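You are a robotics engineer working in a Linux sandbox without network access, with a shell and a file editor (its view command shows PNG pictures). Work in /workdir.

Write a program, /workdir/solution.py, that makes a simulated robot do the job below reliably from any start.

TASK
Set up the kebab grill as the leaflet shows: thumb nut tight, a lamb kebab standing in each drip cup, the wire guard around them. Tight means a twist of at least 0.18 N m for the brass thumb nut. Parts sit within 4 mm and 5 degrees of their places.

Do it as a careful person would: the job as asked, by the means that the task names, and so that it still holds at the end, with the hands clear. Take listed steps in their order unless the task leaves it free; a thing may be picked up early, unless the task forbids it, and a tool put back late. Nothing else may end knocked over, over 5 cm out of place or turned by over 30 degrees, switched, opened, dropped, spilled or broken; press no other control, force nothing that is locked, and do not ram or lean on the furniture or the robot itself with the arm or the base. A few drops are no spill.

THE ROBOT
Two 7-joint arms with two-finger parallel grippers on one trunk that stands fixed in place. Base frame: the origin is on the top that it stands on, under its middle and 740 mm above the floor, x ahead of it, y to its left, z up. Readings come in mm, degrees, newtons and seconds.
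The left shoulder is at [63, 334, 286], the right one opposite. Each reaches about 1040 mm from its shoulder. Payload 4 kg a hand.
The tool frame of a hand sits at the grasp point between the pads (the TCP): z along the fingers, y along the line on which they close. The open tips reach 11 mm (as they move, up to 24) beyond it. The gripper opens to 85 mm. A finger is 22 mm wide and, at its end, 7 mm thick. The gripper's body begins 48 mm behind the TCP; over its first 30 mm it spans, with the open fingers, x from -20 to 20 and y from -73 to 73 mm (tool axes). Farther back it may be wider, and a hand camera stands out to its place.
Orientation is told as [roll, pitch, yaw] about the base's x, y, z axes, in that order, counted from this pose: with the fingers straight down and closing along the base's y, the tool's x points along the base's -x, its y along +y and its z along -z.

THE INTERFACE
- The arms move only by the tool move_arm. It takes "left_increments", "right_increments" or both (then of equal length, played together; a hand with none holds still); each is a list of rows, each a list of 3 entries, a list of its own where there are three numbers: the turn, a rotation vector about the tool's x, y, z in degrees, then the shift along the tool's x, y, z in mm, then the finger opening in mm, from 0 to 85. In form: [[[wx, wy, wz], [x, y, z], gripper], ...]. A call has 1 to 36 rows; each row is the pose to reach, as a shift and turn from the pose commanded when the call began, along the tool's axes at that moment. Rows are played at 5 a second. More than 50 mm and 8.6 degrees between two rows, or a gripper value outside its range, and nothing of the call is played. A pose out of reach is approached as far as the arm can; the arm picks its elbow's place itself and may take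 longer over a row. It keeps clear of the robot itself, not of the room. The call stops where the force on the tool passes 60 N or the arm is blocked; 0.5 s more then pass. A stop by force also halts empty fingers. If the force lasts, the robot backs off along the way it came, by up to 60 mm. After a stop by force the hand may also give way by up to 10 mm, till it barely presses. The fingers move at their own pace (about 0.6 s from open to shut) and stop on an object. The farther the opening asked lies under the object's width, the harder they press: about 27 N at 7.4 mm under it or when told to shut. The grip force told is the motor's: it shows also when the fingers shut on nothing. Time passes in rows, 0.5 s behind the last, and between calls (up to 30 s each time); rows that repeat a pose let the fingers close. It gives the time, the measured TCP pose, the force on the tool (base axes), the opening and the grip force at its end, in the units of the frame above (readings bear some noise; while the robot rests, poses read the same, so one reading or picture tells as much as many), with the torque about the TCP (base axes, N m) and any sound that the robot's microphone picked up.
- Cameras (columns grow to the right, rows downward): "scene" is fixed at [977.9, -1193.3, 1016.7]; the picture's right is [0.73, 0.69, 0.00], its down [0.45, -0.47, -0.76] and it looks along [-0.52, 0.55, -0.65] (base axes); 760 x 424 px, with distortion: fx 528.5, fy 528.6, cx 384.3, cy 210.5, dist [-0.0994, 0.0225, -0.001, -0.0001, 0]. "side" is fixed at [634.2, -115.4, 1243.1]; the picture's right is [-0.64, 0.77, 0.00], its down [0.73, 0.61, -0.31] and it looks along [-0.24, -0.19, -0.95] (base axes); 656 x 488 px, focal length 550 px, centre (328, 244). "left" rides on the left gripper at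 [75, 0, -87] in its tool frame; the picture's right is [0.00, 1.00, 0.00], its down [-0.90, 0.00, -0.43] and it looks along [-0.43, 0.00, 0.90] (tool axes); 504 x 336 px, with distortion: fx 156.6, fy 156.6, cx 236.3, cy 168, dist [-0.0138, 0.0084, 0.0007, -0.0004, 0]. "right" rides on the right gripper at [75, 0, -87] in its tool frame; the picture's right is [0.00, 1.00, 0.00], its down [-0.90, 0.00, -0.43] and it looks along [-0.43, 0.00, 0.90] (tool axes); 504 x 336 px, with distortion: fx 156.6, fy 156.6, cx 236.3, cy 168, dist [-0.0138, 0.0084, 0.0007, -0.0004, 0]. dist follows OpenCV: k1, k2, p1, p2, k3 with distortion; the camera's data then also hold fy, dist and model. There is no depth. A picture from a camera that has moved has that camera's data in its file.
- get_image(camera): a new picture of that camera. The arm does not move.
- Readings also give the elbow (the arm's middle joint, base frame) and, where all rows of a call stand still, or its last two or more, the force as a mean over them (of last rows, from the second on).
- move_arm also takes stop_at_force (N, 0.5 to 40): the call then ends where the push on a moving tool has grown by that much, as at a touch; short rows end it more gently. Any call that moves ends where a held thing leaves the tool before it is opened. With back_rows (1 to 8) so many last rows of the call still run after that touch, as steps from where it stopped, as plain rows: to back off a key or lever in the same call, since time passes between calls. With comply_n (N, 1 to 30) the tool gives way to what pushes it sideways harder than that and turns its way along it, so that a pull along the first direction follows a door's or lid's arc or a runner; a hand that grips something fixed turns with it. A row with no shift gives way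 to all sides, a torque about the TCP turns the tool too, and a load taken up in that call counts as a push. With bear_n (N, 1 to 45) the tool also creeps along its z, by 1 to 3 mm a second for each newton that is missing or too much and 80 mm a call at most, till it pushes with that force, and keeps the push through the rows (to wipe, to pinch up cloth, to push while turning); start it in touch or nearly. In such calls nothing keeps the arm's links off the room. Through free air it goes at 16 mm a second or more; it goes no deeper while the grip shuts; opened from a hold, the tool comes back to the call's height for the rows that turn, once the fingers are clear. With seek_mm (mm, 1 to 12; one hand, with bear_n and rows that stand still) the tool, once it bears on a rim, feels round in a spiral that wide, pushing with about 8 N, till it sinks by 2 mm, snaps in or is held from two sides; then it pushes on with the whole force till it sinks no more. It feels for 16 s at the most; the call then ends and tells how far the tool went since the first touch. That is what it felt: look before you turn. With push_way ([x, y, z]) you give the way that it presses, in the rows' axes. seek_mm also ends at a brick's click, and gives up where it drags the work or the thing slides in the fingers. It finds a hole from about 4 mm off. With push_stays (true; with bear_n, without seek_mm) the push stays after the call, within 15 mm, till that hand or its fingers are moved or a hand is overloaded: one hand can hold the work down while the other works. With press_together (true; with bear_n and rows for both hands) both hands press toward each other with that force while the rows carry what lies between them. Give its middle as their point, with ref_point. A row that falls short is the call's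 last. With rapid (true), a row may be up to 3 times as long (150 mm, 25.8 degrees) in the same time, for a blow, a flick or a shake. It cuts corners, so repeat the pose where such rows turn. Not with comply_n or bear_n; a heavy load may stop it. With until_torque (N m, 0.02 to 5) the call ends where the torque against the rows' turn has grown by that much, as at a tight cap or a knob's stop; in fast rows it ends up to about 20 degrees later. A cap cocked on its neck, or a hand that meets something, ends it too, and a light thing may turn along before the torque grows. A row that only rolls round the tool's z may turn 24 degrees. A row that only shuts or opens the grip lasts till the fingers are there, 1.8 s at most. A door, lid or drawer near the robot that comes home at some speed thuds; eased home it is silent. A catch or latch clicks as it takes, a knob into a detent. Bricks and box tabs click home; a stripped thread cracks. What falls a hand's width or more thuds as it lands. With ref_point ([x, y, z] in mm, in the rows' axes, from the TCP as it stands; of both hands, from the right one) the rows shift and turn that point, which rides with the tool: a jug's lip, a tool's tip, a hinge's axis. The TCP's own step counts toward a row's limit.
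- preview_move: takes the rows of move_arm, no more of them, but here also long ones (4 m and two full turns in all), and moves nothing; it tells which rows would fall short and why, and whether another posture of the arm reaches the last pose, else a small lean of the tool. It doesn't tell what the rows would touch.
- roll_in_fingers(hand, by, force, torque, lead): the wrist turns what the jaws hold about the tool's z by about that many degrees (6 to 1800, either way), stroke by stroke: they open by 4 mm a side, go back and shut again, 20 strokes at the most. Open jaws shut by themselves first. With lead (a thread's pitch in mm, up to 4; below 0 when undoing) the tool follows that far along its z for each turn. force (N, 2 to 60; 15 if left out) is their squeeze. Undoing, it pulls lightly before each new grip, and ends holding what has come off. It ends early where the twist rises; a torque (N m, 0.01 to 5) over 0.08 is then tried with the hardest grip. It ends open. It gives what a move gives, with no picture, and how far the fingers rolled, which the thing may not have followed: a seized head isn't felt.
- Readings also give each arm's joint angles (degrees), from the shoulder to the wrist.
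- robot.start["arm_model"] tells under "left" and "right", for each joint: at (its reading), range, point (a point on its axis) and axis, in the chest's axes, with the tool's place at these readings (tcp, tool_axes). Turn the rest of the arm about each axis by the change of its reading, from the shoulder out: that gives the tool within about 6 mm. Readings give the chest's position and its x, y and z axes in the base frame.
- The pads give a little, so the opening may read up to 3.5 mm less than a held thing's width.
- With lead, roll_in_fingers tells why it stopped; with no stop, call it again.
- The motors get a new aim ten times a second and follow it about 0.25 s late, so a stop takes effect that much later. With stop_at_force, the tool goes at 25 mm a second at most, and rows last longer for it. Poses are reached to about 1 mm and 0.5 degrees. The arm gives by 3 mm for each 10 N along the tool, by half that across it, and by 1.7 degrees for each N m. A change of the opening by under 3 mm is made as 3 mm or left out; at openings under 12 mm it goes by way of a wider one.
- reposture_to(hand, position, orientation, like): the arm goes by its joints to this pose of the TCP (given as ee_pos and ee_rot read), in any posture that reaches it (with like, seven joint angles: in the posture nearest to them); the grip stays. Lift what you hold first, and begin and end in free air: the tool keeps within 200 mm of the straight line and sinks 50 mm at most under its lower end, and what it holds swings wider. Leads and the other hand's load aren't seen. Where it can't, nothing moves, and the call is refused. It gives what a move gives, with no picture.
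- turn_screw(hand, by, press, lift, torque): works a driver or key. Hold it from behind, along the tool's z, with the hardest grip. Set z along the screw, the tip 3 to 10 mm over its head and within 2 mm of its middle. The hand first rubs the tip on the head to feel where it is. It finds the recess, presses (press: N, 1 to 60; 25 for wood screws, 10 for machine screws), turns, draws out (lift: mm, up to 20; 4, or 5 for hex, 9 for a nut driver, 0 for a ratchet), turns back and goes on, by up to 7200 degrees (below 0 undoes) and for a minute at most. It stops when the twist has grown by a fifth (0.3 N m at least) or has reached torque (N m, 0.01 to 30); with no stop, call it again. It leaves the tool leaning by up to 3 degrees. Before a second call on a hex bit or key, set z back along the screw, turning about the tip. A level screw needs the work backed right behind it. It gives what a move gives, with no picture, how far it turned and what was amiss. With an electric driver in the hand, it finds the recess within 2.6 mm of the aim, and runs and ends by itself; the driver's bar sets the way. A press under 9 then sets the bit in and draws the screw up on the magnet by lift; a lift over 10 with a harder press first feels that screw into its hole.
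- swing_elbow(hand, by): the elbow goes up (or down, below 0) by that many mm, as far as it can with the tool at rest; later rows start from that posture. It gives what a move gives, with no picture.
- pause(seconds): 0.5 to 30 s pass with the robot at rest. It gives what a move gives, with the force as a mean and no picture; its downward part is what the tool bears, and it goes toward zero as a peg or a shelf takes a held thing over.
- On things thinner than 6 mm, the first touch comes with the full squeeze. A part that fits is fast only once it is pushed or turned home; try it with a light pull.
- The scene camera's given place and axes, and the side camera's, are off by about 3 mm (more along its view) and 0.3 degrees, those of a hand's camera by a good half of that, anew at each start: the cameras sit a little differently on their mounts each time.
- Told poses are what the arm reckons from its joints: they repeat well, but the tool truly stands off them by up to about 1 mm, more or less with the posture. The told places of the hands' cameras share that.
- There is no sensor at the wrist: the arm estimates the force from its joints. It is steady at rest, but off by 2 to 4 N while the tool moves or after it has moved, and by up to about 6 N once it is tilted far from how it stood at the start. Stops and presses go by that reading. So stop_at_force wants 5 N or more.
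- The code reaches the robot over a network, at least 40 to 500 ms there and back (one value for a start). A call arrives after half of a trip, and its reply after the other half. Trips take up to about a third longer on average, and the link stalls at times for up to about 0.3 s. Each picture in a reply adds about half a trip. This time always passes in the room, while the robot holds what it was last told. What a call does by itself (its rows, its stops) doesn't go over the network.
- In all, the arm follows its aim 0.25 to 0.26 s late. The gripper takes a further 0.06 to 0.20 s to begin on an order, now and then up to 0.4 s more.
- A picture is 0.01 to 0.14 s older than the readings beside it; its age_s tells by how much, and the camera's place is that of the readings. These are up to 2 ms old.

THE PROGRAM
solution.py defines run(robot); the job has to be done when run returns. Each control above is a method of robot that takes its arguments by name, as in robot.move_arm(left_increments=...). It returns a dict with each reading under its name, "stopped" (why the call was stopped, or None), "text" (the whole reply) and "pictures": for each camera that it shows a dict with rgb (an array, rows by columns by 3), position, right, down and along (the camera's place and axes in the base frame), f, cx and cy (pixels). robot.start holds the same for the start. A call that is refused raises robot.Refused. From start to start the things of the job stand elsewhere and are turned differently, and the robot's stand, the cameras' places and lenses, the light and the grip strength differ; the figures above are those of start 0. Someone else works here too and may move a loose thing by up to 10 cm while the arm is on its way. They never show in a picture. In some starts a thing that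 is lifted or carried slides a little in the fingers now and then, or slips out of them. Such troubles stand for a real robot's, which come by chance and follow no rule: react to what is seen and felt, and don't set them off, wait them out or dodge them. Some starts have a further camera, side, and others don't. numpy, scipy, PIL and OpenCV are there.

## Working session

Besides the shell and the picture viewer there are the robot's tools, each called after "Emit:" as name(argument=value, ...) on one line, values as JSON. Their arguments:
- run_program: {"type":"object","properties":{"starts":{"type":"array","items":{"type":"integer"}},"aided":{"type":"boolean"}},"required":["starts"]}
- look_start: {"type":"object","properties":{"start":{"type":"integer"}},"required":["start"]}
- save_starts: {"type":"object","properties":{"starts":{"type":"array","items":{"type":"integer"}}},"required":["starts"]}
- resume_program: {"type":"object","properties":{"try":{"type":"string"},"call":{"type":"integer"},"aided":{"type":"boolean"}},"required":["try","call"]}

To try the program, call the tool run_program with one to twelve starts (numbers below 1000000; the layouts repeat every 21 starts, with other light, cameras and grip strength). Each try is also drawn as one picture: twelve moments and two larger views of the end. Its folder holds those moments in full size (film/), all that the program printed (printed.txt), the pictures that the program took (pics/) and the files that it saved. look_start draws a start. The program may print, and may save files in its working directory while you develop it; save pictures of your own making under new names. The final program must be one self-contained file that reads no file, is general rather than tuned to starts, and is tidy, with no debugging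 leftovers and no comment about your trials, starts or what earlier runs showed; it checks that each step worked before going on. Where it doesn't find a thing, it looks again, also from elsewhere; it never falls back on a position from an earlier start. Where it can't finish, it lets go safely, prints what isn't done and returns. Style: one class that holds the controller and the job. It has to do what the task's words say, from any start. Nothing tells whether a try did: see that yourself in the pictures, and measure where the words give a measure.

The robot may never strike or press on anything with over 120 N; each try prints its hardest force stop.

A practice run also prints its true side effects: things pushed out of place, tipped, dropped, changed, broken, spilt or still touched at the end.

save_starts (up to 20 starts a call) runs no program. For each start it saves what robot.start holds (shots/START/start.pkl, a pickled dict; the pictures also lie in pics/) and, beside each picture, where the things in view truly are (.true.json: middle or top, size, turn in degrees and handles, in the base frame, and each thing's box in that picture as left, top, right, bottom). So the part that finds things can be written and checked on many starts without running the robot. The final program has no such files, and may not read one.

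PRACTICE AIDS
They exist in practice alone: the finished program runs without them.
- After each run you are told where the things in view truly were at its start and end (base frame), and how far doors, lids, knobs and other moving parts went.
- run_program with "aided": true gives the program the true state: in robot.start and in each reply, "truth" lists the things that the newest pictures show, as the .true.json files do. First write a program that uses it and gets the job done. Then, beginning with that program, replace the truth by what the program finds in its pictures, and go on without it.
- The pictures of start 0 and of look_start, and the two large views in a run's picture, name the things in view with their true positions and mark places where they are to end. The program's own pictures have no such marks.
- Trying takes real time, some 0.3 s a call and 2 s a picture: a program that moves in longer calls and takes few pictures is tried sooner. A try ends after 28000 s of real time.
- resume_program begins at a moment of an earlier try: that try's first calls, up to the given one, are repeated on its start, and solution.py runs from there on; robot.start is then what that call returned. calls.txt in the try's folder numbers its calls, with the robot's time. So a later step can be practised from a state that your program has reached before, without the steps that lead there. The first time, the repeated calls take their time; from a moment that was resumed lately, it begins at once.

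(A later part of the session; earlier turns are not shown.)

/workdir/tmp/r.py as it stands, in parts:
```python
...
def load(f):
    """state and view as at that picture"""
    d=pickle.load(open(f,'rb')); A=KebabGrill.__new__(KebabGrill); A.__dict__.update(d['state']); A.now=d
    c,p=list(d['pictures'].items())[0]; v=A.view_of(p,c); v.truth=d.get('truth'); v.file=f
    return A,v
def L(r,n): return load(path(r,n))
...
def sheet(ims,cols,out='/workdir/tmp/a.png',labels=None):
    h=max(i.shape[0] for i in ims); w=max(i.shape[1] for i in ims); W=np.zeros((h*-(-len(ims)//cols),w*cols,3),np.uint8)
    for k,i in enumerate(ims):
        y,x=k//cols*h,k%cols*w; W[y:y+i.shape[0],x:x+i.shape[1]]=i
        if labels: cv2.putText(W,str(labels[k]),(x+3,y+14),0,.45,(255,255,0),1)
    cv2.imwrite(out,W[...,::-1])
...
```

```bash
cd /workdir/runs && tail -n +12 024_start1/log.txt | cut -c1-220 | tail -50; echo; tail -45 024_start5/log.txt | cut -c1-220
```

```text
[143|19] target [ 0.3 -0.6  0. ]
[161|19] lower height -0.3 op 50.8 F [-0.1, -0.6, 2.5] stop stopped in row 18 (right ha 
[168|19] track 29 [ 296.4 -299.7    0. ] 0.2 shows 3.61
[168|19] seated 29 ring[ 297.2 -299.    48. ]/0 [0.8 0.7 0. ] [56.] 
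[168|19] == choose tube[ 186.5 -612.7    0.4]/0 seat None final right score 15.2 lean 0
[172|19] examine [30] tube[ 178.8 -621.3    2.8]/5 moved [-7.6 -8.6  2.4] [102.] 
[179|20] examine [30, 31] tube[ 186.6 -612.4    0. ]/0 moved [ 7.8  8.9 -2.8] [49. 92.] 
[190|20] take ok op 44.4 F [-1.3, 0.9, -3.2] stop 
[196|20] hold 32 foot moved [0.1 0.5 0.3] turned [-0.  -0.1 -0. ] 59
[196|20] track 32 [ 296.5 -300.8    0. ] 0.2 shows 2.51
[196|20] target [ 0.  -1.1  0. ]
[211|20] lower height 3.8 op 44.0 F [-1.1, 3.2, 1.3] stop stopped in row 11 (right han !! HIGH
[228|20] seek ['the right tool went since the first touch: [0.4, -0.4, -1.3]'] op 44.0 F [-0.9, 3.9, 5.7] stop 
[230|20] lower height 2.6 op 44.0 F [-1.5, 1.4, -0.2] stop stopped in row 3 (right han 
[235|20] track 33 [ 296.3 -299.8    0. ] 0.1 shows 3.40
[235|20] seated 33 tube[ 296.  -301.8   58. ]/0 [-0.2 -2.1  0. ] [37.] 
[235|20] == choose cap[ 281.7 -504.2    9.4]/3 seat None final right score 14.6 lean 15
[238|20] examine [34] cap[ 283.5 -504.    10. ]/0 moved [1.8 0.2 0.6] [96.] 
[240|21] examine [34, 35] cap[ 283.3 -504.    10. ]/0 moved [-0.3 -0.   0. ] [96. 92.] 
[250|21] take ok op 50.0 F [-2.0, 1.6, -0.9] stop 
[252|21] hold 36 foot moved [-0.5  0.7 -0.4] turned [0. 0. 0.] 75
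[252|21] track 36 [ 296.5 -300.3    0. ] 0.1 shows 3.46
[252|21] target [ 0.2 -0.5  0. ]
[263|21] lower height 0.9 op 50.0 F [-1.3, 2.0, 0.7] stop stopped in row 4 (right hand 
[271|21] track 37 [ 296.4 -300.3    0. ] 0.2 shows 3.23
[271|21] seated 37 cap[ 296.5 -302.3  182. ]/0 [ 0.1 -2.1  0. ] [52.] 
[271|21] == choose nut[ 442.8 -722.9    9.5]/6 seat None final right score 13.1 lean 0
[275|21] examine [38] nut[ 443. -721.   10.]/0 moved [0.2 1.9 0.5] [86.] 
[277|22] examine [38, 39] nut[ 442.8 -721.4   10. ]/0 moved [-0.2 -0.4  0. ] [85. 85.] 
[288|22] take ok op 29.6 F [-0.5, -1.0, -2.3] stop 
[293|22] hold 40 foot moved [-0.6  0.2 -0.5] turned [0. 0. 0.] 66
[293|22] track 40 [ 296.6 -300.8    0. ] 0.1 shows 3.01
[293|22] target [ 0.2 -0.6  0. ]
[302|22] lower height 3.3 op 29.6 F [-1.0, -0.4, 0.4] stop stopped in row 7 (right han !! HIGH
[309|22] lower height 1.4 op 29.6 F [-0.7, -0.2, 1.0] stop stopped in row 9 (right han 
[506|22] tight [295.9, -299.8, 224.9] 1.0
[511|22] !! follow raised RuntimeError('the right hand was stopped on its way: it fell short')
[511|22] !! seated raised RuntimeError('the right hand was stopped on its way: it fell short')
[511|22] !! put raised RuntimeError('the right hand was stopped on its way: it fell short')
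[511|22] -- recover 40
[511|22] == choose nut[ 296.3 -300.1  196. ]/0 seat None final right score 5.4 lean 0
[512|22] !! follow raised RuntimeError('the right hand was stopped on its way: it fell short')
[512|22] !! take raised RuntimeError('the right hand was stopped on its way: it fell short')
[512|22] !! install raised RuntimeError('the nut is not in its place: the right hand was stopped on its way: it fell short')
[513|22] !! follow raised RuntimeError('the right hand was stopped on its way: it fell short')
[513|22] !! run raised RuntimeError('the right hand was stopped on its way: it fell short')

[270|18] examine [34] cap[ 152.3 -267.1    0. ]/0 moved [ 1.1  0.2 -1.3] [94.] 
[278|19] examine [34, 35] cap[ 153.5 -267.     3.2]/7 moved [1.2 0.1 3.2] [89. 93.] 
[288|19] take ok op 49.6 F [1.4, -1.5, -0.2] stop 
[291|19] hold 36 foot moved [-0.5 -0.5 -0.4] turned [0. 0. 0.] 69
[291|19] track 36 [245.7   0.8   0. ] 0.1 shows 3.95
[291|19] target [1.3 0.6 0. ]
[302|19] lower height 1.8 op 49.6 F [0.3, -0.8, 1.5] stop stopped in row 4 (left hand) 
[309|19] track 37 [245.    1.3   0. ] 0.0 shows 4.12
[309|19] seated 37 cap[245.7   3.6 182. ]/0 [0.7 2.3 0. ] [56.] 
[309|19] == choose nut[ 134.6 -461.5   -0.8]/6 seat None final right score 11.0 lean 30
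[320|19] examine [38] nut[ 136.4 -460.4    0. ]/0 moved [1.8 1.1 0.8] [88.] 
[322|20] examine [38, 39] nut[ 136.4 -460.6    0. ]/0 moved [ 0.  -0.2  0. ] [88. 88.] 
[333|20] take ok op 28.0 F [0.9, -0.5, -0.6] stop 
[339|20] hold 40 foot moved [-0.  -0.3 -0. ] turned [0. 0. 0.] 65
[339|20] track 40 [244.3   0.    0. ] 0.2 shows 3.16
[339|20] target [-0.7 -1.2  0. ]
[348|20] lower height 3.2 op 28.0 F [2.5, 0.5, 0.6] stop stopped in row 8 (right hand) !! HIGH
[352|20] lower height 3.1 op 28.0 F [1.6, 0.7, 1.6] stop stopped in row 8 (right hand) !! HIGH
[370|20] seek ['the right tool went since the first touch: [1.2, 0.5, -2.9]'] op 27.5 F [8.4, 8.0, 6.2] stop 
[371|20] lower height -0.0 op 27.5 F [2.2, 1.7, -0.1] stop stopped in row 4 (right hand 
[640|20] !! tighten raised RuntimeError('the nut does not get tight')
[640|20] !! put raised RuntimeError('the nut does not get tight')
[640|20] -- recover 40
[640|21] == choose nut[245.3   0.3 201. ]/0 seat None final left score 10.5 lean 0
[651|21] examine [41] nut[248.5  -0.7 194.8]/10 moved [ 3.2 -1.  -6.2] [99.] 
[654|21] examine [41, 42] nut[244.    2.2 195.5]/11 moved [-4.5  2.8  0.7] [97. 82.] 
[665|21] !! lift raised RuntimeError('the nut slipped out')
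[665|21] !! take raised RuntimeError('the nut slipped out')
[683|22] parts (array([ 294.3, -289.9]), 0) kebab[208.5 165.7  10. ]/0:1.12 kebab[236.6 225.8  10. ]/0:1.08 kebab[299.1 225.7  10. ]/0:1.06 kebab[358.6 217.7  10. ]/0:1.04 kebab[320.7 167.2  10. ]/0:1.02 kebab[380.9 173.
[683|22] -- search 44
[683|22] -- recover 44
[744|34] parts (array([ 294.3, -289.9]), 0) kebab[299.2 226.   10. ]/0:1.14 kebab[358.5 217.8  10. ]/0:1.13 kebab[209.1 166.5  10. ]/0:1.12 kebab[236.6 225.8  10. ]/0:1.07 kebab[380.9 174.   10. ]/0:1.01 kebab[321.4 168.
[744|34] -- survey 60
[817|47] parts (array([ 294.3, -289.9]), 0) kebab[207.6 165.7  10. ]/0:1.24 kebab[298.5 224.7  10. ]/0:1.17 kebab[357.4 217.4  10. ]/0:1.13 kebab[235.8 225.3  10. ]/0:1.08 kebab[379.6 173.4  10. ]/0:1.04 kebab[320.4 168.
[817|47] -- survey 76
[892|62] parts (array([ 294.3, -289.9]), 0) kebab[209.  166.6  10. ]/0:1.12 kebab[299.3 225.9  10. ]/0:1.10 kebab[358.8 217.8  10. ]/0:1.08 kebab[380.6 174.2  10. ]/0:1.02 kebab[321.2 168.8  10. ]/0:1.01 kebab[236.7 225.
[892|62] -- survey 92
[968|71] parts (array([ 294.3, -289.9]), 0) kebab[299.2 224.5  10. ]/0:1.15 kebab[208.2 165.8  10. ]/0:1.12 kebab[358.7 217.7  10. ]/0:1.10 kebab[380.8 173.7  10. ]/0:1.09 kebab[236.3 226.2  10. ]/0:1.04 kebab[321.2 168.
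[968|71] -- survey 108
[1035|83] parts (array([ 294.3, -289.9]), 0) kebab[298.3 224.9  10. ]/0:1.16 kebab[207.5 165.4  10. ]/0:1.15 kebab[357.3 217.3  10. ]/0:1.14 kebab[235.7 225.6  10. ]/0:1.09 kebab[379.6 173.6  10. ]/0:1.04 kebab[320.2 168
[1035|83] -- survey 124
[1110|94] parts (array([ 294.3, -289.9]), 0) kebab[236.7 225.6  10. ]/0:1.12 kebab[208.9 166.5  10. ]/0:1.11 kebab[299.1 225.8  10. ]/0:1.11 kebab[358.6 217.9  10. ]/0:1.10 kebab[320.8 168.7  10. ]/0:1.02 kebab[380.6 173
[1110|94] -- survey 140
[1110|94] !! install raised RuntimeError('the nut is not in its place: the nut slipped out')
[1123|94] END ring:0 tube:0 cap:0 nut:1 cup:7 kebab:7 guard:1
```

```bash
cd /workdir/runs && grep -n "choose kebab" 024_start12/log.txt | head -1; awk '/choose kebab/{f=1} f' 024_start12/log.txt | cut -c1-170
```

```text
124:[780|30] == choose kebab[209.9 765.9  10. ]/0 seat 5 final left score 15.8 lean 15
[780|30] == choose kebab[209.9 765.9  10. ]/0 seat 5 final left score 15.8 lean 15
[783|30] examine [69] kebab[210.  765.1  10. ]/0 moved [ 0.1 -0.8  0. ] [65.] 
[784|30] examine [69, 70] kebab[210.4 765.4  10. ]/0 moved [0.4 0.3 0. ] [65. 69.] 
[794|30] tip 71 [-3.5  1.5 25. ] foot moved [-3.1  0.   0.8]
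[794|30] take ok op 10.7 F [-0.1, -1.7, -1.7] stop 
[799|31] hold 72 foot moved [0. 0. 0.] turned [0. 0. 0.] 8
[799|31] track 72 [247.1 600.8   0. ] -0.4 shows 4.62
[799|31] target [ 0.7 -0.   0. ]
[811|31] lower height -0.1 op 10.7 F [-0.7, -2.1, -0.3] stop stopped in row 7 (left han 
[815|31] track 73 [247.6 601.    0. ] -0.4 shows 5.57
[815|31] seated 73 kebab[233.3 534.2  58. ]/3 [0. 0. 0.] [44.] 
[815|31] == choose kebab[359.8 816.9  10. ]/0 seat 4 final left score 15.8 lean 15
[819|31] examine [74] kebab[360.3 815.3  10. ]/0 moved [ 0.5 -1.6  0. ] [59.] 
[825|31] examine [74, 75] kebab[361.1 815.4  10. ]/0 moved [0.8 0.1 0. ] [54. 63.] 
[835|31] tip 76 [-4.5  5.  25. ] foot moved [-7.5  0.   1.9]
[835|31] take ok op 12.4 F [1.1, -0.6, -3.0] stop 
[844|32] hold 77 foot moved [0. 0. 0.] turned [0. 0. 0.] 5
[844|32] track 77 [246.4 600.9   0. ] -0.2 shows 3.82
[844|32] target [-1.1 -0.4  0. ]
[854|32] lower height 1.8 op 12.0 F [-0.9, -1.3, -0.7] stop stopped in row 6 (left han 
[858|33] track 78 [247.  601.2   0. ] -0.4 shows 3.95
[858|33] seated 78 kebab[185.2 572.5  58. ]/2 [0. 0. 0.] [44.] 
[858|33] == choose kebab[238.1 825.4  10. ]/0 seat 6 final left score 16.0 lean 15
[861|33] examine [79] kebab[240.  824.7  10. ]/0 moved [ 1.9 -0.6  0. ] [63.] 
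[862|33] examine [79, 80] kebab[239.8 824.6  10. ]/0 moved [-0.2 -0.1  0. ] [63. 61.] 
[872|33] tip 81 [-1.5 -2.5 25. ] foot moved [-0.5 -0.   0.1]
[872|33] take ok op 11.1 F [0.9, -3.2, -1.0] stop 
[878|34] hold 82 foot moved [0. 0. 0.] turned [0. 0. 0.] 6
[878|34] track 82 [246.9 600.7   0. ] -0.3 shows 3.00
[878|34] target [-0.  -0.4  0. ]
[890|34] lower height -0.1 op 11.1 F [-1.3, -2.6, -1.7] stop stopped in row 7 (left han 
[894|34] track 83 [247.6 601.    0. ] -0.1 shows 4.42
[894|34] seated 83 kebab[290.5 547.1  58. ]/3 [0. 0. 0.] [57.] 
[894|34] == choose kebab[300.5 824.5  10. ]/0 seat 3 final left score 15.8 lean 15
[897|34] examine [84] kebab[303.3 825.7  10. ]/0 moved [2.8 1.1 0. ] [67.] 
[904|34] examine [84, 85] kebab[304.3 825.3  10. ]/0 moved [ 1.  -0.4  0. ] [64. 70.] 
[914|34] tip 86 [-5.5 -2.5 25. ] foot moved [-4. -0.  1.]
[914|34] take ok op 11.5 F [0.9, -0.3, -2.7] stop 
[920|35] hold 87 foot moved [0. 0. 0.] turned [0. 0. 0.] 13
[920|35] track 87 [246.8 600.8   0. ] -0.1 shows 3.86
[920|35] target [-0.8 -0.2  0. ]
[931|35] lower height 2.0 op 11.5 F [-0.6, -2.9, 0.3] stop stopped in row 5 (left hand 
[935|35] track 88 [247.5 600.8   0. ] -0.0 shows 3.60
[935|35] seated 88 kebab[186.6 629.9  58. ]/2 [0. 0. 0.] [43.] 
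[935|35] == choose kebab[322.6 767.7  10. ]/0 seat 0 final left score 15.9 lean 15
[939|35] examine [89] kebab[323.5 765.5  10. ]/0 moved [ 0.9 -2.2  0. ] [65.] 
[946|35] examine [89, 90] kebab[323.3 765.3  10. ]/0 moved [-0.3 -0.1  0. ] [64. 56.] 
[956|35] tip 91 [ 4.5  2.5 25. ] foot moved [-3.8 -0.   1. ]
[956|35] take ok op 12.0 F [0.2, -2.5, -2.6] stop 
[958|35] hold 92 foot moved [0. 0. 0.] turned [0. 0. 0.] 6
[958|36] track 92 [247.5 600.9   0. ] 0.3 shows 3.72
[958|36] target [0.  0.5 0. ]
[968|36] lower height -0.5 op 12.0 F [1.0, -2.5, -1.5] stop stopped in row 7 (left hand 
[972|36] track 93 [247.7 601.3   0. ] 0.1 shows 3.63
[972|36] seated 93 kebab[315.  600.9  58. ]/2 [0. 0. 0.] [65.] 
[972|36] == choose kebab[381.9 772.8  10. ]/0 seat 2 final left score 15.9 lean 15
[974|36] examine [94] kebab[380.1 773.3  10. ]/0 moved [-1.9  0.5  0. ] [62.] 
[976|36] examine [94, 95] kebab[379.8 773.1  10. ]/0 moved [-0.3 -0.2  0. ] [61. 63.] 
[986|36] tip 96 [ 8. -7. 25.] foot moved [-12.   -0.    2.8]
[986|36] take ok op 12.4 F [0.0, -0.8, -3.2] stop 
[992|36] hold 97 foot moved [0. 0. 0.] turned [0. 0. 0.] 11
[992|36] track 97 [247.6 600.8   0. ] 0.1 shows 2.78
[992|36] target [-0.1 -0.5  0. ]
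[1004|36] lower height 0.3 op 12.4 F [-1.7, -0.9, -0.1] stop stopped in row 7 (left han 
[1008|36] track 98 [248.2 600.4   0. ] -0.2 shows 3.16
[1008|36] seated 98 kebab[233.8 666.7  58. ]/2 [0. 0. 0.] [52.] 
[1008|36] == choose kebab[262.5 772.7  10. ]/0 seat 1 final left score 16.0 lean 15
[1011|37] examine [99] kebab[262.6 775.   10. ]/0 moved [0.1 2.3 0. ] [73.] 
[1013|37] examine [99, 100] kebab[263.3 774.8  10. ]/0 moved [ 0.7 -0.1  0. ] [71. 70.] 
[1021|37] tip 101 [ 4.5 -2.  25. ] foot moved [ 5.  -0.  -1.4]
[1021|37] take ok op 11.1 F [-0.1, -0.9, -2.0] stop 
[1023|37] hold 102 foot moved [0. 0. 0.] turned [0. 0. 0.] 10
[1023|37] track 102 [247.5 600.4   0. ] -0.2 shows 2.65
[1023|37] target [-0.7 -0.   0. ]
[1034|37] lower height -0.2 op 11.1 F [-1.7, -1.1, -1.6] stop stopped in row 8 (left han 
[1038|37] track 103 [246.7 600.8   0. ] -0.6 shows 2.22
[1038|37] seated 103 kebab[289.8 653.5  58. ]/3 [0. 0. 0.] [35.] 
[1038|37] == choose guard[ 278.3 1034.7    0.4]/0 seat None final left score 7.9 lean 0
[1043|37] examine [104] guard[ 275.2 1033.3    0. ]/0 moved [-3.1 -1.4 -0.4] [65.] 
[1050|38] examine [104, 105] guard[ 275.8 1033.7    0. ]/0 moved [0.5 0.4 0. ] [64. 53.] 
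[1060|38] take ok op 3.1 F [-0.4, -1.1, -5.6] stop 
[1069|38] hold 106 foot moved [ 2.3 -6.3 -1.8] turned [ 1.1  0.8 -0. ] 44
[1069|38] track 106 [248.2 600.7   0. ] 0.2 shows 1.29
[1069|38] target [ 1.5 -0.1  0. ]
[1086|39] lower height 3.4 op 3.1 F [-0.3, -1.2, -3.6] stop stopped in row 11 (left han !! HIGH
[1104|39] seek ['the left tool went since the first touch: [3.9, 3.8, -0.5]'] op 3.1 F [-2.2, -1.7, 4.1] stop 
[1105|39] lower height 3.3 op 3.1 F [-1.5, -1.7, -2.9] stop stopped in row 4 (left hand !! HIGH
[1106|39] hold 107 foot moved [-0.1 -0.3 -1.7] turned [0.1 0.1 0. ] 32
[1106|39] track 107 [246.5 600.8   0. ] 0.2 shows 1.86
[1106|39] target [-0.2 -0.   0. ]
[1116|39] lower height 4.6 op 3.1 F [3.6, -0.8, -3.2] stop stopped in row 11 (left hand !! HIGH
[1133|39] seek ['the left tool went since the first touch: [4.8, 4.5, -0.8]'] op 3.1 F [-1.3, -2.1, 2.8] stop 
[1135|39] lower height 4.7 op 3.1 F [-2.0, -1.3, -4.7] stop stopped in row 5 (left hand !! HIGH
[1136|39] hold 108 foot moved [1.7 0.1 0.1] turned [-0.   0.6  0. ] 32
[1136|39] track 108 [247.  600.4   0. ] 0.3 shows 2.11
[1136|39] target [ 0.2 -0.3  0. ]
[1143|39] lower height 4.2 op 3.1 F [0.8, 0.1, -3.6] stop stopped in row 12 (left hand) !! HIGH
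[1160|39] seek ['the left tool went since the first touch: [-0.1, 2.1, 0.2]'] op 3.1 F [5.4, -6.7, 5.1] stop 
[1162|39] lower height 4.6 op 3.1 F [-0.8, -2.0, -2.6] stop stopped in row 4 (left hand !! HIGH
[1163|39] !! put raised RuntimeError('the guard does not go into its place')
[1170|40] lower height 37.6 op 3.1 F [0.0, -0.7, -3.9] stop stopped in row 6 (left hand) !! HIGH
[1173|40] -- set_aside 108
[1173|40] -- recover 108
[1173|40] == choose guard[259.9 400.6  47.6]/0 seat None final left score 8.0 lean 0
[1174|40] examine [109] guard[255.6 406.3   0. ]/0 moved [ -4.4   5.7 -47.6] [32.] 
[1177|41] examine [109, 110] guard[249.9 401.7   0. ]/0 moved [-5.7 -4.7  0. ] [33. 16.] !! MISSING
[1177|41] take !! FAILED op 30.0 F [-1.4, -1.0, -2.3] stop 
[1185|41] parts (array([295.8, 309.3]), 0) 
[1185|41] -- search 112
[1226|46] parts (array([295.8, 309.3]), 0) nut[361.5 -60.4   4.2]/26:0.36
[1226|46] -- survey 124
[1261|50] parts (array([295.8, 309.3]), 0) nut[404.1 -64.2   5.4]/15:0.40 nut[363.4 -60.6   6.9]/33:0.37
[1261|50] -- survey 136
[1305|58] parts (array([295.8, 309.3]), 0) kebab[  43.4 -143.9   10. ]/0:0.84 kebab[ 38.5 -87.5  10. ]/0:0.76 kebab[  68.3 -117.9   10. ]/0:0.60
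[1305|58] -- survey 152
[1357|63] parts (array([295.8, 309.3]), 0) 
[1357|63] -- survey 164
[1392|69] parts (array([295.8, 309.3]), 0) nut[404.9 -64.6   5.9]/15:0.39 nut[363.1 -60.5   6.1]/31:0.38
[1392|69] -- survey 176
[1438|77] parts (array([295.8, 309.3]), 0) kebab[ 40.3 -82.9  10. ]/0:0.75 kebab[  43.1 -144.1   10. ]/0:0.57 kebab[  62.2 -119.1   10. ]/0:0.56
[1438|77] -- survey 192
[1438|77] !! install raised RuntimeError('the guard is not in its place: the guard does not go into its place')
[1452|77] END ring:0 tube:0 cap:0 nut:0 cup:0 kebab:0 guard:1
```

View /workdir/runs/024_start12/film.png

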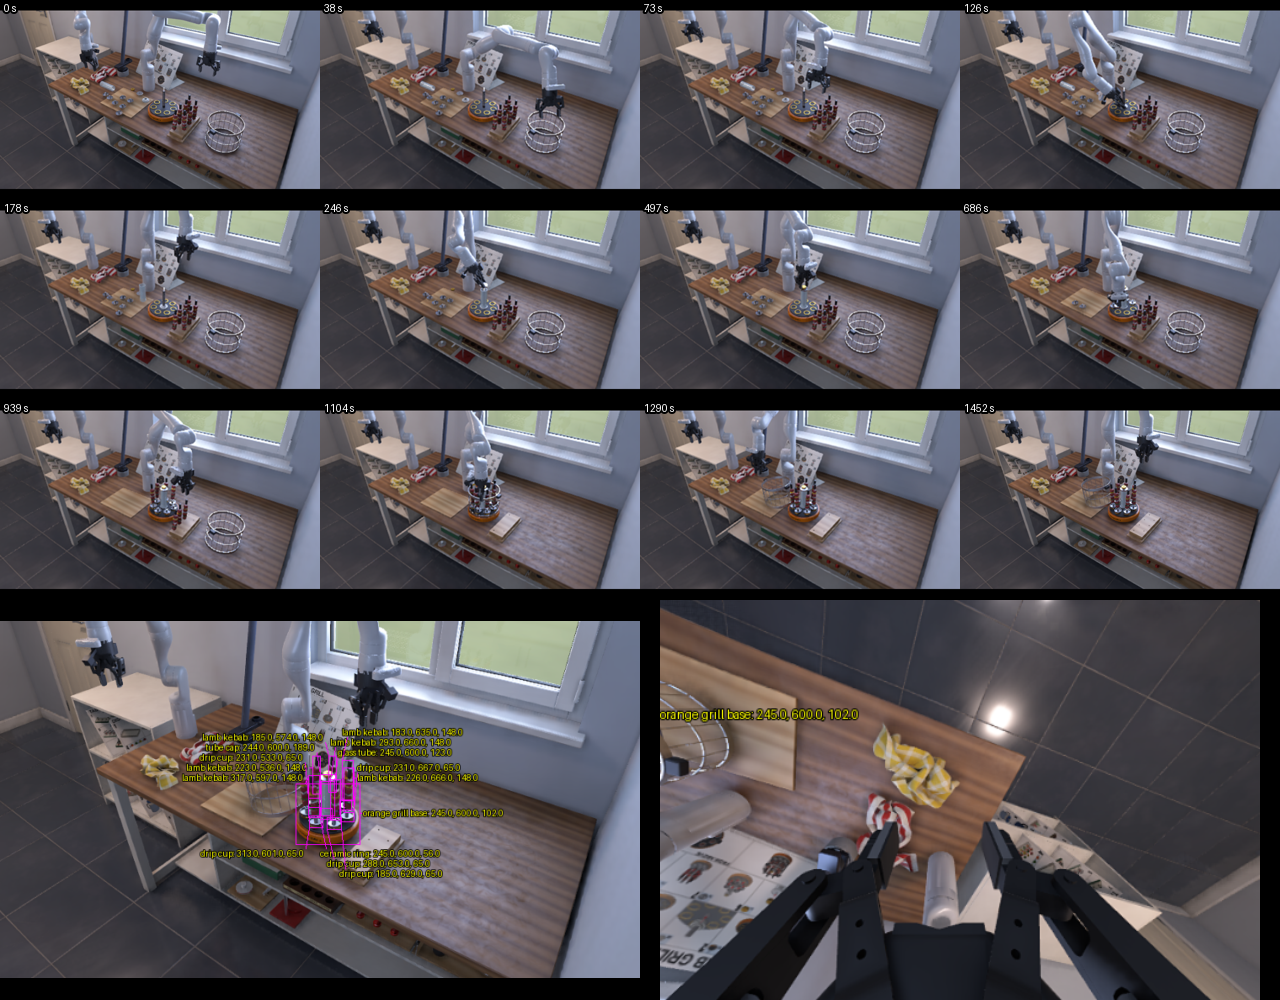

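```bash
cd /workdir/tmp && cat ../runs/024_start12/printed.txt | tail -5 | cut -c1-600; ls ../runs/024_start12 | grep -v pkl; cat > show.py <<'E'
from r import *
r=sys.argv[1]; ns=[int(a) for a in sys.argv[2:]]
sc=1.5 if len(ns)<=4 else 1
sheet([cv2.resize(L(r,n)[1].rgb.astype(np.uint8),None,fx=sc,fy=sc,interpolation=cv2.INTER_CUBIC) for n in ns],2 if len(ns)<=4 else 3,labels=ns)
E
python show.py 024_start12 103 105 106 107 108 109
```

```text
Not done: 1 guard (the guard is not in its place: the guard does not go into its place)
calls.txt
film
film.png
log.txt
pics
printed.txt
solution.py
```

View /workdir/tmp/a.png

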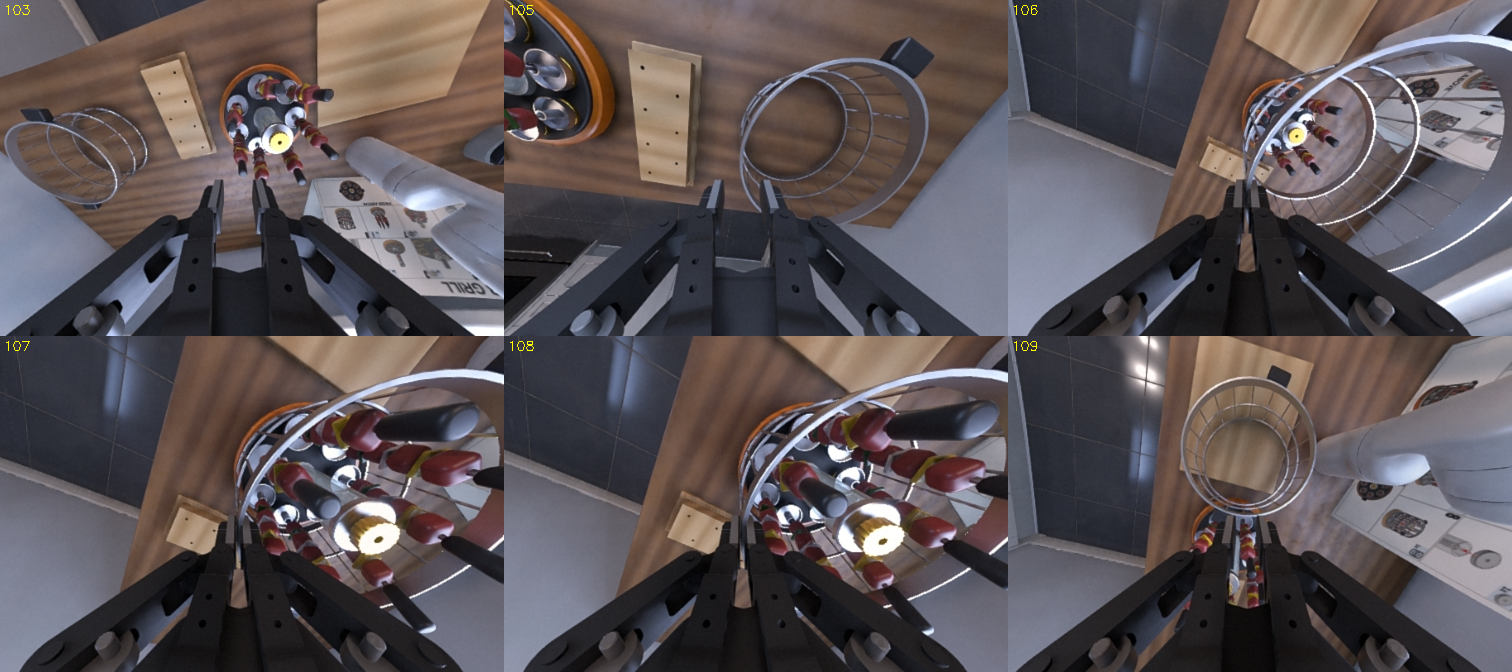

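```bash
cd /workdir && awk '$0 ~ / (78[0-9]|79[0-9]|80[0-9]|81[0-9])\.[0-9]/' runs/024_start12/calls.txt | cut -c1-150 | head -30; head -3 runs/024_start12/calls.txt;  awk '/choose kebab/{f=1} f' runs/024_start4/log.txt | grep -v "examine\|hold\|track\|target" | cut -c1-170; cat > solution.py <<'E'
def run(robot):
    print(robot.start['text'][:1500])
E
```

```text
359 780.3 s move_arm
360 780.4 s get_image
361 782.8 s move_arm
362 782.9 s get_image
363 784.2 s move_arm
364 784.4 s get_image
365 786.6 s move_arm
366 787.4 s move_arm
367 788.2 s move_arm
368 789.0 s move_arm
369 791.0 s move_arm
370 792.6 s move_arm
371 794.4 s move_arm
372 794.5 s get_image
373 798.6 s move_arm
374 798.7 s get_image
375 799.8 s move_arm
376 800.6 s move_arm
377 801.4 s move_arm
378 802.2 s move_arm
379 803.3 s move_arm
380 804.1 s move_arm
381 808.7 s move_arm
382 810.8 s move_arm
383 812.4 s move_arm
384 813.9 s move_arm
385 815.3 s move_arm
386 815.4 s get_image
387 818.6 s move_arm
388 818.7 s get_image
1 1.2 s move_arm
2 2.6 s move_arm
3 6.4 s move_arm
[758|28] == choose kebab[457.9 -82.1  10. ]/0 seat 4 final right score 15.8 lean 15
[771|29] tip 72 [-4.5  4.5 25. ] foot moved [-7.1 -0.   1.8]
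[771|29] take ok op 12.7 F [1.1, 0.2, -0.4] stop 
[787|29] lower height -0.0 op 12.7 F [0.4, -1.0, 1.6] stop stopped in row 6 (right hand 
[791|30] seated 74 kebab[ 285.1 -325.2   58. ]/3 [0. 0. 0.] [58.] 
[791|30] == choose kebab[398.8 -74.5  10. ]/0 seat 3 final right score 15.9 lean 15
[802|30] tip 77 [-3.5 -4.5 25. ] foot moved [-6.1 -0.   1.5]
[802|30] take ok op 12.7 F [1.0, -0.1, -1.2] stop 
[822|31] lower height 0.1 op 12.7 F [-0.4, 0.2, 2.6] stop stopped in row 6 (right hand 
[826|31] seated 79 kebab[ 279.2 -266.2   58. ]/1 [0. 0. 0.] [50.] 
[826|31] == choose kebab[ 308.1 -133.3   10. ]/0 seat 5 final right score 15.9 lean 15
[840|32] tip 82 [-4.   2.5 25. ] foot moved [-2.5 -0.   0.7]
[840|32] take ok op 12.4 F [-0.1, -1.8, -1.9] stop 
[858|32] lower height -0.2 op 12.4 F [2.1, -0.4, 3.4] stop stopped in row 6 (right hand 
[862|33] seated 84 kebab[ 335.  -358.9   58. ]/1 [0. 0. 0.] [23.] 
[862|33] == choose kebab[ 420.9 -131.1   10. ]/0 seat 2 final right score 16.1 lean 15
[876|33] tip 87 [ 3.   2.5 25. ] foot moved [ 2.8 -0.  -0.8]
[876|33] take ok op 12.4 F [1.2, -1.7, -2.6] stop 
[891|33] lower height 0.0 op 12.4 F [-1.0, -0.5, 2.7] stop stopped in row 5 (right han 
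[895|33] seated 89 kebab[ 321.8 -226.4   58. ]/1 [0. 0. 0.] [28.] 
[895|34] == choose kebab[336.1 -74.4  10. ]/0 seat 6 final right score 16.1 lean 15
[909|34] tip 92 [-1.  -4.5 25. ] foot moved [-3.8 -0.   1. ]
[909|34] take ok op 12.4 F [1.1, -0.6, -1.9] stop 
[928|35] lower height -0.2 op 12.4 F [0.3, 0.2, 0.7] stop stopped in row 6 (right hand) 
[932|35] seated 94 kebab[ 391. -341.   58.]/2 [0. 0. 0.] [51.] 
[932|35] == choose kebab[ 480.3 -126.2   10. ]/0 seat 1 final right score 16.1 lean 15
[947|35] tip 97 [ 3. -9. 25.] foot moved [-10.1  -0.    2.4]
[947|35] take ok op 12.7 F [1.9, 0.0, -1.7] stop 
[962|35] lower height 0.5 op 12.7 F [-0.5, -0.3, 2.4] stop stopped in row 5 (right han 
[966|36] seated 99 kebab[ 382.7 -235.2   58. ]/2 [0. 0. 0.] [36.] 
[966|36] == choose kebab[ 360.8 -126.6   10. ]/0 seat 0 final right score 15.9 lean 15
[980|36] tip 102 [ 3.5 -2.  25. ] foot moved [ 3.5  0.  -1. ]
[980|36] take ok op 12.7 F [2.0, 0.0, -0.8] stop 
[995|36] lower height -0.1 op 12.7 F [0.8, -0.6, 1.1] stop stopped in row 7 (right hand 
[1000|37] seated 104 kebab[ 411.9 -284.3   58. ]/2 [0. 0. 0.] [40.] 
[1000|37] == choose guard[340.9 150.5   0.1]/1 seat None final right score 8.0 lean 0
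[1019|38] take ok op 3.1 F [1.1, 1.3, -2.2] stop 
[1041|38] lower height 5.0 op 3.7 F [1.0, 0.8, 0.0] stop stopped in row 12 (right hand) !! HIGH
[1058|38] seek ['the right tool went since the first touch: [1.8, -4.7, 0.6]'] op 3.7 F [6.1, 3.0, 5.0] stop 
[1060|38] lower height 3.7 op 3.1 F [0.6, -0.6, -0.1] stop stopped in row 5 (right hand !! HIGH
[1069|39] lower height 4.1 op 3.1 F [1.8, -1.6, -0.2] stop stopped in row 11 (right han !! HIGH
[1086|39] seek ['the right tool went since the first touch: [-0.1, 1.5, -0.8]'] op 3.1 F [1.4, -1.8, 7.1] stop 
[1088|39] lower height 3.4 op 3.7 F [1.1, -2.6, -2.3] stop stopped in row 5 (right hand !! HIGH
[1094|40] lower height 13.0 op 3.1 F [0.8, -0.3, 0.4] stop stopped in row 5 (right hand) !! HIGH
[1098|40] seek ['the right tool went since the first touch: [-1.1, 2.5, -8.0]'] op 3.1 F [1.4, -1.4, -0.1] stop stopped in row 3 (right hand): it sank and bears again, or
[1099|40] lower height 3.7 op 3.1 F [1.3, -0.9, -0.6] stop stopped in row 4 (right hand !! HIGH
[1100|40] !! put raised RuntimeError('the guard does not go into its place')
[1108|40] lower height 29.4 op 8.1 F [-3.2, -0.4, 2.0] stop stopped in row 16 (right han !! HIGH
[1112|40] -- set_aside 109
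[1112|40] -- recover 109
[1112|40] == choose guard[ 495.7 -295.1   29.4]/3 seat None final right score 8.0 lean 0
[1113|40] take !! FAILED op 16.4 F [0.4, -0.6, -0.3] stop 
[1119|41] parts (array([ 394.5, -589.7]), 0) 
[1119|41] -- search 112
[1126|41] !! follow raised RuntimeError('the right hand was stopped on its way: it fell short')
[1126|41] !! survey raised RuntimeError('the right hand was stopped on its way: it fell short')
[1126|41] -- recover 112
[1169|47] parts (array([ 394.5, -589.7]), 0) tube[ 473.4 -950.8    6.4]/14:0.56
[1169|47] -- survey 128
[1219|56] parts (array([ 394.5, -589.7]), 0) 
[1219|56] -- survey 144
[1269|62] parts (array([ 394.5, -589.7]), 0) 
[1269|62] -- survey 156
[1278|62] !! follow raised RuntimeError('the left hand was stopped on its way: stopped in row 8 (left hand): the arm was blocked (upper arm on something outside); the com
[1278|62] !! survey raised RuntimeError('the left hand was stopped on its way: stopped in row 8 (left hand): the arm was blocked (upper arm on something outside); the com
[1278|62] -- recover 156
[1315|69] parts (array([ 394.5, -589.7]), 0) 
[1315|69] -- survey 172
[1315|69] !! install raised RuntimeError('the guard is not in its place: the left hand was stopped on its way: stopped in row 8 (left hand): the arm was blocked (upper ar
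[1324|69] END ring:0 tube:0 cap:0 nut:0 cup:0 kebab:0 guard:1
```

Emit:
resume_program(try="024_start12", call=371, aided=true)

```text
start 12: the program ran to its end; ended at 794 s after 0 calls; force stops 0; side effects: kebab3 broken; kebab3 is still touched; picture: runs/025_start12/film.png
truly, at the start (base frame, mm): orange grill base middle [245.0, 600.0, 102.0], turned 90.0 degrees; ceramic ring middle [215.0, 421.0, 19.0], turned 90.0 degrees; glass tube middle [242.0, 56.0, 22.0], turned 180.0 degrees; tube cap middle [176.0, 334.0, 17.0], turned -160.0 degrees; drip cup middle [351.0, 197.0, 27.0], turned 145.0 degrees; lamb kebab middle [383.0, 771.0, 100.0], turned 90.0 degrees; drip cup middle [375.0, 273.0, 27.0], turned 90.0 degrees; lamb kebab middle [323.0, 768.0, 100.0], turned 140.0 degrees; drip cup middle [375.0, 347.0, 27.0], turned 90.0 degrees; lamb kebab middle [263.0, 771.0, 100.0], turned -170.0 degrees; drip cup middle [437.0, 369.0, 18.0], turned -15.0 degrees; lamb kebab middle [207.0, 767.0, 100.0], turned -120.0 degrees; drip cup middle [328.0, 127.0, 17.0], turned -170.0 degrees; lamb kebab middle [357.0, 819.0, 100.0], turned -70.0 degrees; drip cup middle [295.0, 273.0, 27.0], turned 90.0 degrees; lamb kebab middle [297.0, 823.0, 100.0], turned -20.0 degrees
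truly, at the end (base frame, mm): orange grill base middle [245.0, 600.0, 102.0], turned 90.0 degrees; ceramic ring middle [245.0, 600.0, 56.0], turned 51.0 degrees; glass tube middle [245.0, 600.0, 123.0], turned 24.0 degrees; tube cap middle [244.0, 600.0, 189.0], turned 111.0 degrees; drip cup middle [184.0, 571.0, 65.0], turned 6.0 degrees; lamb kebab middle [383.0, 771.0, 100.0], turned 91.0 degrees; drip cup middle [289.0, 653.0, 65.0], turned 159.0 degrees; lamb kebab middle [324.0, 766.0, 100.0], turned 141.0 degrees; drip cup middle [231.0, 667.0, 65.0], turned -171.0 degrees; lamb kebab middle [264.0, 768.0, 100.0], turned -169.0 degrees; drip cup middle [313.0, 599.0, 65.0], turned 16.0 degrees; lamb kebab middle [208.0, 765.0, 175.0], turned -121.0 degrees; drip cup middle [231.0, 533.0, 65.0], turned -129.0 degrees; lamb kebab middle [357.0, 818.0, 100.0], turned -69.0 degrees; drip cup middle [185.0, 630.0, 65.0], turned -130.0 degrees; lamb kebab middle [298.0, 821.0, 100.0], turned -19.0 degrees
time: 794.4
left_ee_pos: [212.9, 766.8, 259.6]
left_ee_rot: [0.2, -14.8, -160.0]
left_force: [-0.1, -1.7, -1.7]
left_torque: [-0.03, -0.15, -0.06]
left_opening: 10.7
left_grasp_force: 38.9
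left_joint angles: [-53.9, 31.1, 17.4, 76.0, 2.2, 83.9, 49.2]
left_elbow: [184.0, 510.2, 645.0]
right_ee_pos: [435.7, -192.1, 411.3]
right_ee_rot: [0.2, -0.1, -160.0]
right_force: [-0.7, 1.7, -0.1]
right_torque: [-0.17, -0.23, 0.02]
right_opening: 58.4
right_grasp_force: 0.0
right_joint angles: [28.5, 11.8, 11.2, 74.0, -2.1, 94.5, 2.2]
right_elbow: [140.3, -292.9, 697.1]
left joints allow a turn about the tool's z of: [140.0, -270.0]
chest position: [-0.1, 0.1, 285.8]
chest axes: [[1.0, 0.0, 0.0], [0.0, 1.0, 0.0], [0.0, 0.0, 1.0]]
```

```bash
cd /workdir && python - <<'E'
import pickle,glob
for r in ['024_start12','024_start4','023_start0','023_start1','023_start2','023_start3','023_start5']:
    out=[]
    for f in sorted(glob.glob(f'runs/{r}/*insert*.pkl')):
        d=pickle.load(open(f,'rb'))
        for h in('left','right'):
            if d['state']['load'][h]: out.append(f"{d['state']['load'][h].kind[:3]}{h[0]}:{d[h+'_opening']}/{d[h+'_grasp_force']}")
    print(r,' '.join(out))
E
cat > solution.py <<'E'
def run(robot):
    for g in (16,13,10):
        r=robot.move_arm(left_increments=[[[0,0,0],[0,0,0],g]]*4)
        print(g,r['left_opening'],r['left_grasp_force'],r['left_force'])
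    r=robot.move_arm(left_increments=[[[0,0,0],[0,0,-10*k],g] for k in (1,2)])
    print(g,r['left_opening'],r['left_grasp_force'],r['left_force'])
E
```

```text
024_start12 rinl:50.8/39.0 tubr:44.1/38.1 tubl:44.1/38.5 capl:49.6/38.7 nutl:29.6/38.3 cupl:13.7/38.8 cupl:14.1/39.2 cupl:13.7/39.3 cupl:12.0/38.9 cupl:14.1/39.1 cupl:13.7/38.3 cupl:12.0/38.4 kebl:10.7/38.9 kebl:12.0/39.3 kebl:11.1/38.6 kebl:11.5/39.0 kebl:12.0/39.1 kebl:12.4/39.9 kebl:11.1/38.4 gual:3.1/35.4 gual:3.1/35.0 gual:3.1/34.7
024_start4 rinr:49.9/31.7 tubr:45.0/31.6 capr:49.9/32.0 nutr:28.8/31.7 cupr:13.6/31.5 cupr:12.1/31.8 cupr:13.9/31.9 cupr:13.6/31.9 cupr:13.6/31.6 cupr:13.6/31.5 cupr:13.3/32.1 kebr:12.7/31.6 kebr:12.7/32.1 kebr:12.4/31.6 kebr:12.4/31.9 kebr:12.4/31.7 kebr:12.7/31.8 kebr:12.7/31.8 guar:3.1/28.7 guar:3.7/27.9 guar:3.7/28.3
023_start0 rinr:50.5/27.1 tubr:44.7/26.5 capr:49.6/26.7 nutr:29.3/26.6
023_start1 rinr:50.8/26.3 rinr:50.3/25.6 tubr:45.6/26.0 capr:50.0/26.9 nutr:27.5/26.2 cupr:12.1/26.8 cupr:12.1/26.9 cupr:13.9/26.5 cupr:13.9/27.0 cupr:12.1/26.4 cupr:12.1/27.2 cupr:12.1/26.9 cupr:12.1/27.0 cupl:13.6/26.9 cupl:13.6/26.2 cupl:12.1/26.6 cupl:12.1/26.5 cupl:12.1/26.7 cupl:12.1/26.3 cupl:12.1/27.0 cupl:12.1/26.5 cupl:12.1/27.3 cupl:12.1/26.7 cupl:12.1/26.9 cupl:12.1/26.8 cupl:12.1/27.3 cupl:12.1/27.3 cupl:12.1/26.6
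023_start2 rinr:49.9/35.8 rinr:49.9/35.9
023_start3 rinr:51.4/24.8 tubr:44.8/25.1 capl:49.6/24.1
023_start5 rinr:49.9/21.6 tubr:45.6/21.8 capl:49.9/21.2 nutr:27.5/22.3 cupr:12.0/21.5 cupr:12.0/21.6 cupr:13.6/22.1 cupl:12.5/22.1 cupl:12.5/22.0 cupl:14.1/22.1 cupl:14.1/22.1 cupr:12.5/21.6 cupl:14.1/22.2 cupl:12.5/21.8
```

Emit:
resume_program(try="024_start12", call=369)

```text
start 12: the program ran to its end; ended at 797 s after 4 calls; force stops 0; side effects: kebab3 is still touched; picture: runs/026_start12/film.png
truly, at the start (base frame, mm): orange grill base middle [245.0, 600.0, 102.0], turned 90.0 degrees; ceramic ring middle [215.0, 421.0, 19.0], turned 90.0 degrees; glass tube middle [242.0, 56.0, 22.0], turned 180.0 degrees; tube cap middle [176.0, 334.0, 17.0], turned -160.0 degrees; drip cup middle [351.0, 197.0, 27.0], turned 145.0 degrees; lamb kebab middle [383.0, 771.0, 100.0], turned 90.0 degrees; drip cup middle [375.0, 273.0, 27.0], turned 90.0 degrees; lamb kebab middle [323.0, 768.0, 100.0], turned 140.0 degrees; drip cup middle [375.0, 347.0, 27.0], turned 90.0 degrees; lamb kebab middle [263.0, 771.0, 100.0], turned -170.0 degrees; drip cup middle [437.0, 369.0, 18.0], turned -15.0 degrees; lamb kebab middle [207.0, 767.0, 100.0], turned -120.0 degrees; drip cup middle [328.0, 127.0, 17.0], turned -170.0 degrees; lamb kebab middle [357.0, 819.0, 100.0], turned -70.0 degrees; drip cup middle [295.0, 273.0, 27.0], turned 90.0 degrees; lamb kebab middle [297.0, 823.0, 100.0], turned -20.0 degrees
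truly, at the end (base frame, mm): orange grill base middle [245.0, 600.0, 102.0], turned 90.0 degrees; ceramic ring middle [245.0, 600.0, 56.0], turned 51.0 degrees; glass tube middle [245.0, 600.0, 123.0], turned 24.0 degrees; tube cap middle [244.0, 600.0, 189.0], turned 111.0 degrees; drip cup middle [184.0, 571.0, 65.0], turned 6.0 degrees; lamb kebab middle [383.0, 771.0, 100.0], turned 90.0 degrees; drip cup middle [289.0, 653.0, 65.0], turned 159.0 degrees; lamb kebab middle [324.0, 766.0, 100.0], turned 140.0 degrees; drip cup middle [231.0, 667.0, 65.0], turned -171.0 degrees; lamb kebab middle [263.0, 770.0, 100.0], turned -170.0 degrees; drip cup middle [313.0, 599.0, 65.0], turned 16.0 degrees; lamb kebab middle [210.0, 767.0, 119.0], turned -121.0 degrees; drip cup middle [231.0, 533.0, 65.0], turned -129.0 degrees; lamb kebab middle [357.0, 818.0, 100.0], turned -70.0 degrees; drip cup middle [185.0, 630.0, 65.0], turned -130.0 degrees; lamb kebab middle [298.0, 822.0, 100.0], turned -20.0 degrees
16 16.0 0.0 [0.2, 0.2, -0.1]
13 14.1 3.1 [0.0, 0.7, -0.1]
10 13.7 13.8 [-0.9, 0.5, -1.4]
10 13.2 13.2 [-0.8, -0.6, -1.6]
```

```bash
cd /workdir && grep -n -B2 -A3 roll_in runs/024_start5/calls.txt | head -30; grep -B1 -A6 roll_in runs/024_start1/calls.txt | tail -12; cat > solution.py <<'E'
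def run(robot):
    r=robot.start
    print(r['right_ee_pos'],r['right_ee_rot'],r['right_joint angles'])
    for k in range(4):
        r=robot.roll_in_fingers(hand='right', by=1080, force=15, torque=.4, lead=1)
        print(r['time'],r['stopped'],r['fingers rolled'],r['right_ee_pos'],r['right_ee_rot'],r['right_joint angles'][6],r['right_torque'],r['right_force'],r['right_opening'])
        print([l for l in r['text'].split('\n') if not l.startswith(('left','right_','chest','time'))])
E
```

```text
183-183 374.3 s move_arm
184-184 375.8 s move_arm
185:185 435.8 s roll_in_fingers
186:186 508.2 s roll_in_fingers
187:187 561.0 s roll_in_fingers
188:188 604.2 s roll_in_fingers
189:189 639.5 s roll_in_fingers
190-190 643.4 s move_arm
191-191 645.7 s move_arm
192-192 648.5 s move_arm
171 316.2 s move_arm
172 382.7 s roll_in_fingers
173 454.6 s roll_in_fingers
174 494.3 s roll_in_fingers
175 505.7 s roll_in_fingers
176 507.0 s move_arm
177 510.6 s move_arm
178 511.9 s move_arm
179 512.9 s move_arm
```

Emit:
resume_program(try="024_start5", call=185)

```text
start 5: the program ran to its end; ended at 637 s after 4 calls; force stops 0; side effects: none; picture: runs/027_start5/film.png
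truly, at the start (base frame, mm): orange grill base middle [245.0, 0.0, 102.0], turned 90.0 degrees; ceramic ring middle [215.0, -179.0, 19.0], turned 90.0 degrees; glass tube middle [274.0, -487.0, 65.0], turned -142.0 degrees; tube cap middle [152.0, -268.0, 9.0], turned 178.0 degrees; drip cup middle [401.0, -390.0, 27.0], turned -177.0 degrees; lamb kebab middle [383.0, 171.0, 100.0], turned 90.0 degrees; drip cup middle [372.0, -493.0, 17.0], turned 128.0 degrees; lamb kebab middle [323.0, 168.0, 100.0], turned 140.0 degrees; drip cup middle [375.0, -253.0, 27.0], turned 90.0 degrees; lamb kebab middle [263.0, 171.0, 100.0], turned -170.0 degrees; drip cup middle [436.0, -151.0, 21.0], turned -103.0 degrees; lamb kebab middle [207.0, 167.0, 100.0], turned -120.0 degrees; drip cup middle [279.0, -397.0, 27.0], turned 94.0 degrees; lamb kebab middle [357.0, 219.0, 100.0], turned -70.0 degrees; drip cup middle [176.0, -341.0, 27.0], turned -175.0 degrees; lamb kebab middle [297.0, 223.0, 100.0], turned -20.0 degrees
truly, at the end (base frame, mm): orange grill base middle [245.0, 0.0, 102.0], turned 90.0 degrees; ceramic ring middle [245.0, 0.0, 56.0], turned -90.0 degrees; glass tube middle [246.0, 0.0, 123.0], turned -12.0 degrees; tube cap middle [245.0, 0.0, 189.0], turned 176.0 degrees; drip cup middle [401.0, -390.0, 27.0], turned -177.0 degrees; lamb kebab middle [383.0, 171.0, 100.0], turned 90.0 degrees; drip cup middle [372.0, -493.0, 17.0], turned 128.0 degrees; lamb kebab middle [323.0, 168.0, 100.0], turned 140.0 degrees; drip cup middle [375.0, -253.0, 27.0], turned 90.0 degrees; lamb kebab middle [263.0, 171.0, 100.0], turned -170.0 degrees; drip cup middle [436.0, -151.0, 21.0], turned -103.0 degrees; lamb kebab middle [207.0, 167.0, 100.0], turned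 -120.0 degrees; drip cup middle [279.0, -397.0, 27.0], turned 94.0 degrees; lamb kebab middle [357.0, 219.0, 100.0], turned -70.0 degrees; drip cup middle [176.0, -341.0, 27.0], turned -175.0 degrees; lamb kebab middle [297.0, 223.0, 100.0], turned -20.0 degrees
[245.2, -0.1, 228.2] [0.1, -0.3, 79.8] [63.0, 14.2, 3.2, 105.5, -1.1, 60.1, -159.5]
507.8 None 900.0 [245.0, 0.2, 226.5] [-0.9, 0.0, 79.4] -161.7 [-0.32, -0.01, 0.05] [0.1, 1.0, -1.9] 42.4
['head pan, tilt: [7.4, 66.3]', 'fingers rolled: 900.0', 'strokes: 6']
561.1 the twist at the wrist rose to the torque asked for 516.0 [244.9, 0.4, 224.5] [0.1, 0.8, 147.8] -96.7 [-0.3, 0.08, 0.06] [1.0, 0.8, -1.5] 42.9
['head pan, tilt: [7.4, 66.3]', 'fingers rolled: 516.0', 'strokes: 5', 'stopped: the twist at the wrist rose to the torque asked for']
604.3 the twist at the wrist rose to the torque asked for 302.0 [244.8, 0.2, 223.5] [0.4, 0.0, -123.3] -13.1 [-0.19, -0.05, -0.07] [0.3, 1.1, -0.7] 42.9
['head pan, tilt: [7.4, 66.3]', 'fingers rolled: 302.0', 'strokes: 4', 'stopped: the twist at the wrist rose to the torque asked for']
636.6 it turns too hard, or the strokes slip, at about 0.36 N m 198.0 [245.0, -0.0, 222.6] [0.1, 0.4, 178.3] -67.5 [-0.18, -0.17, -0.1] [-0.1, 1.1, -1.9] 42.9
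['head pan, tilt: [7.4, 66.3]', 'fingers rolled: 198.0', 'strokes: 4', 'stopped: it turns too hard, or the strokes slip, at about 0.36 N m']
```

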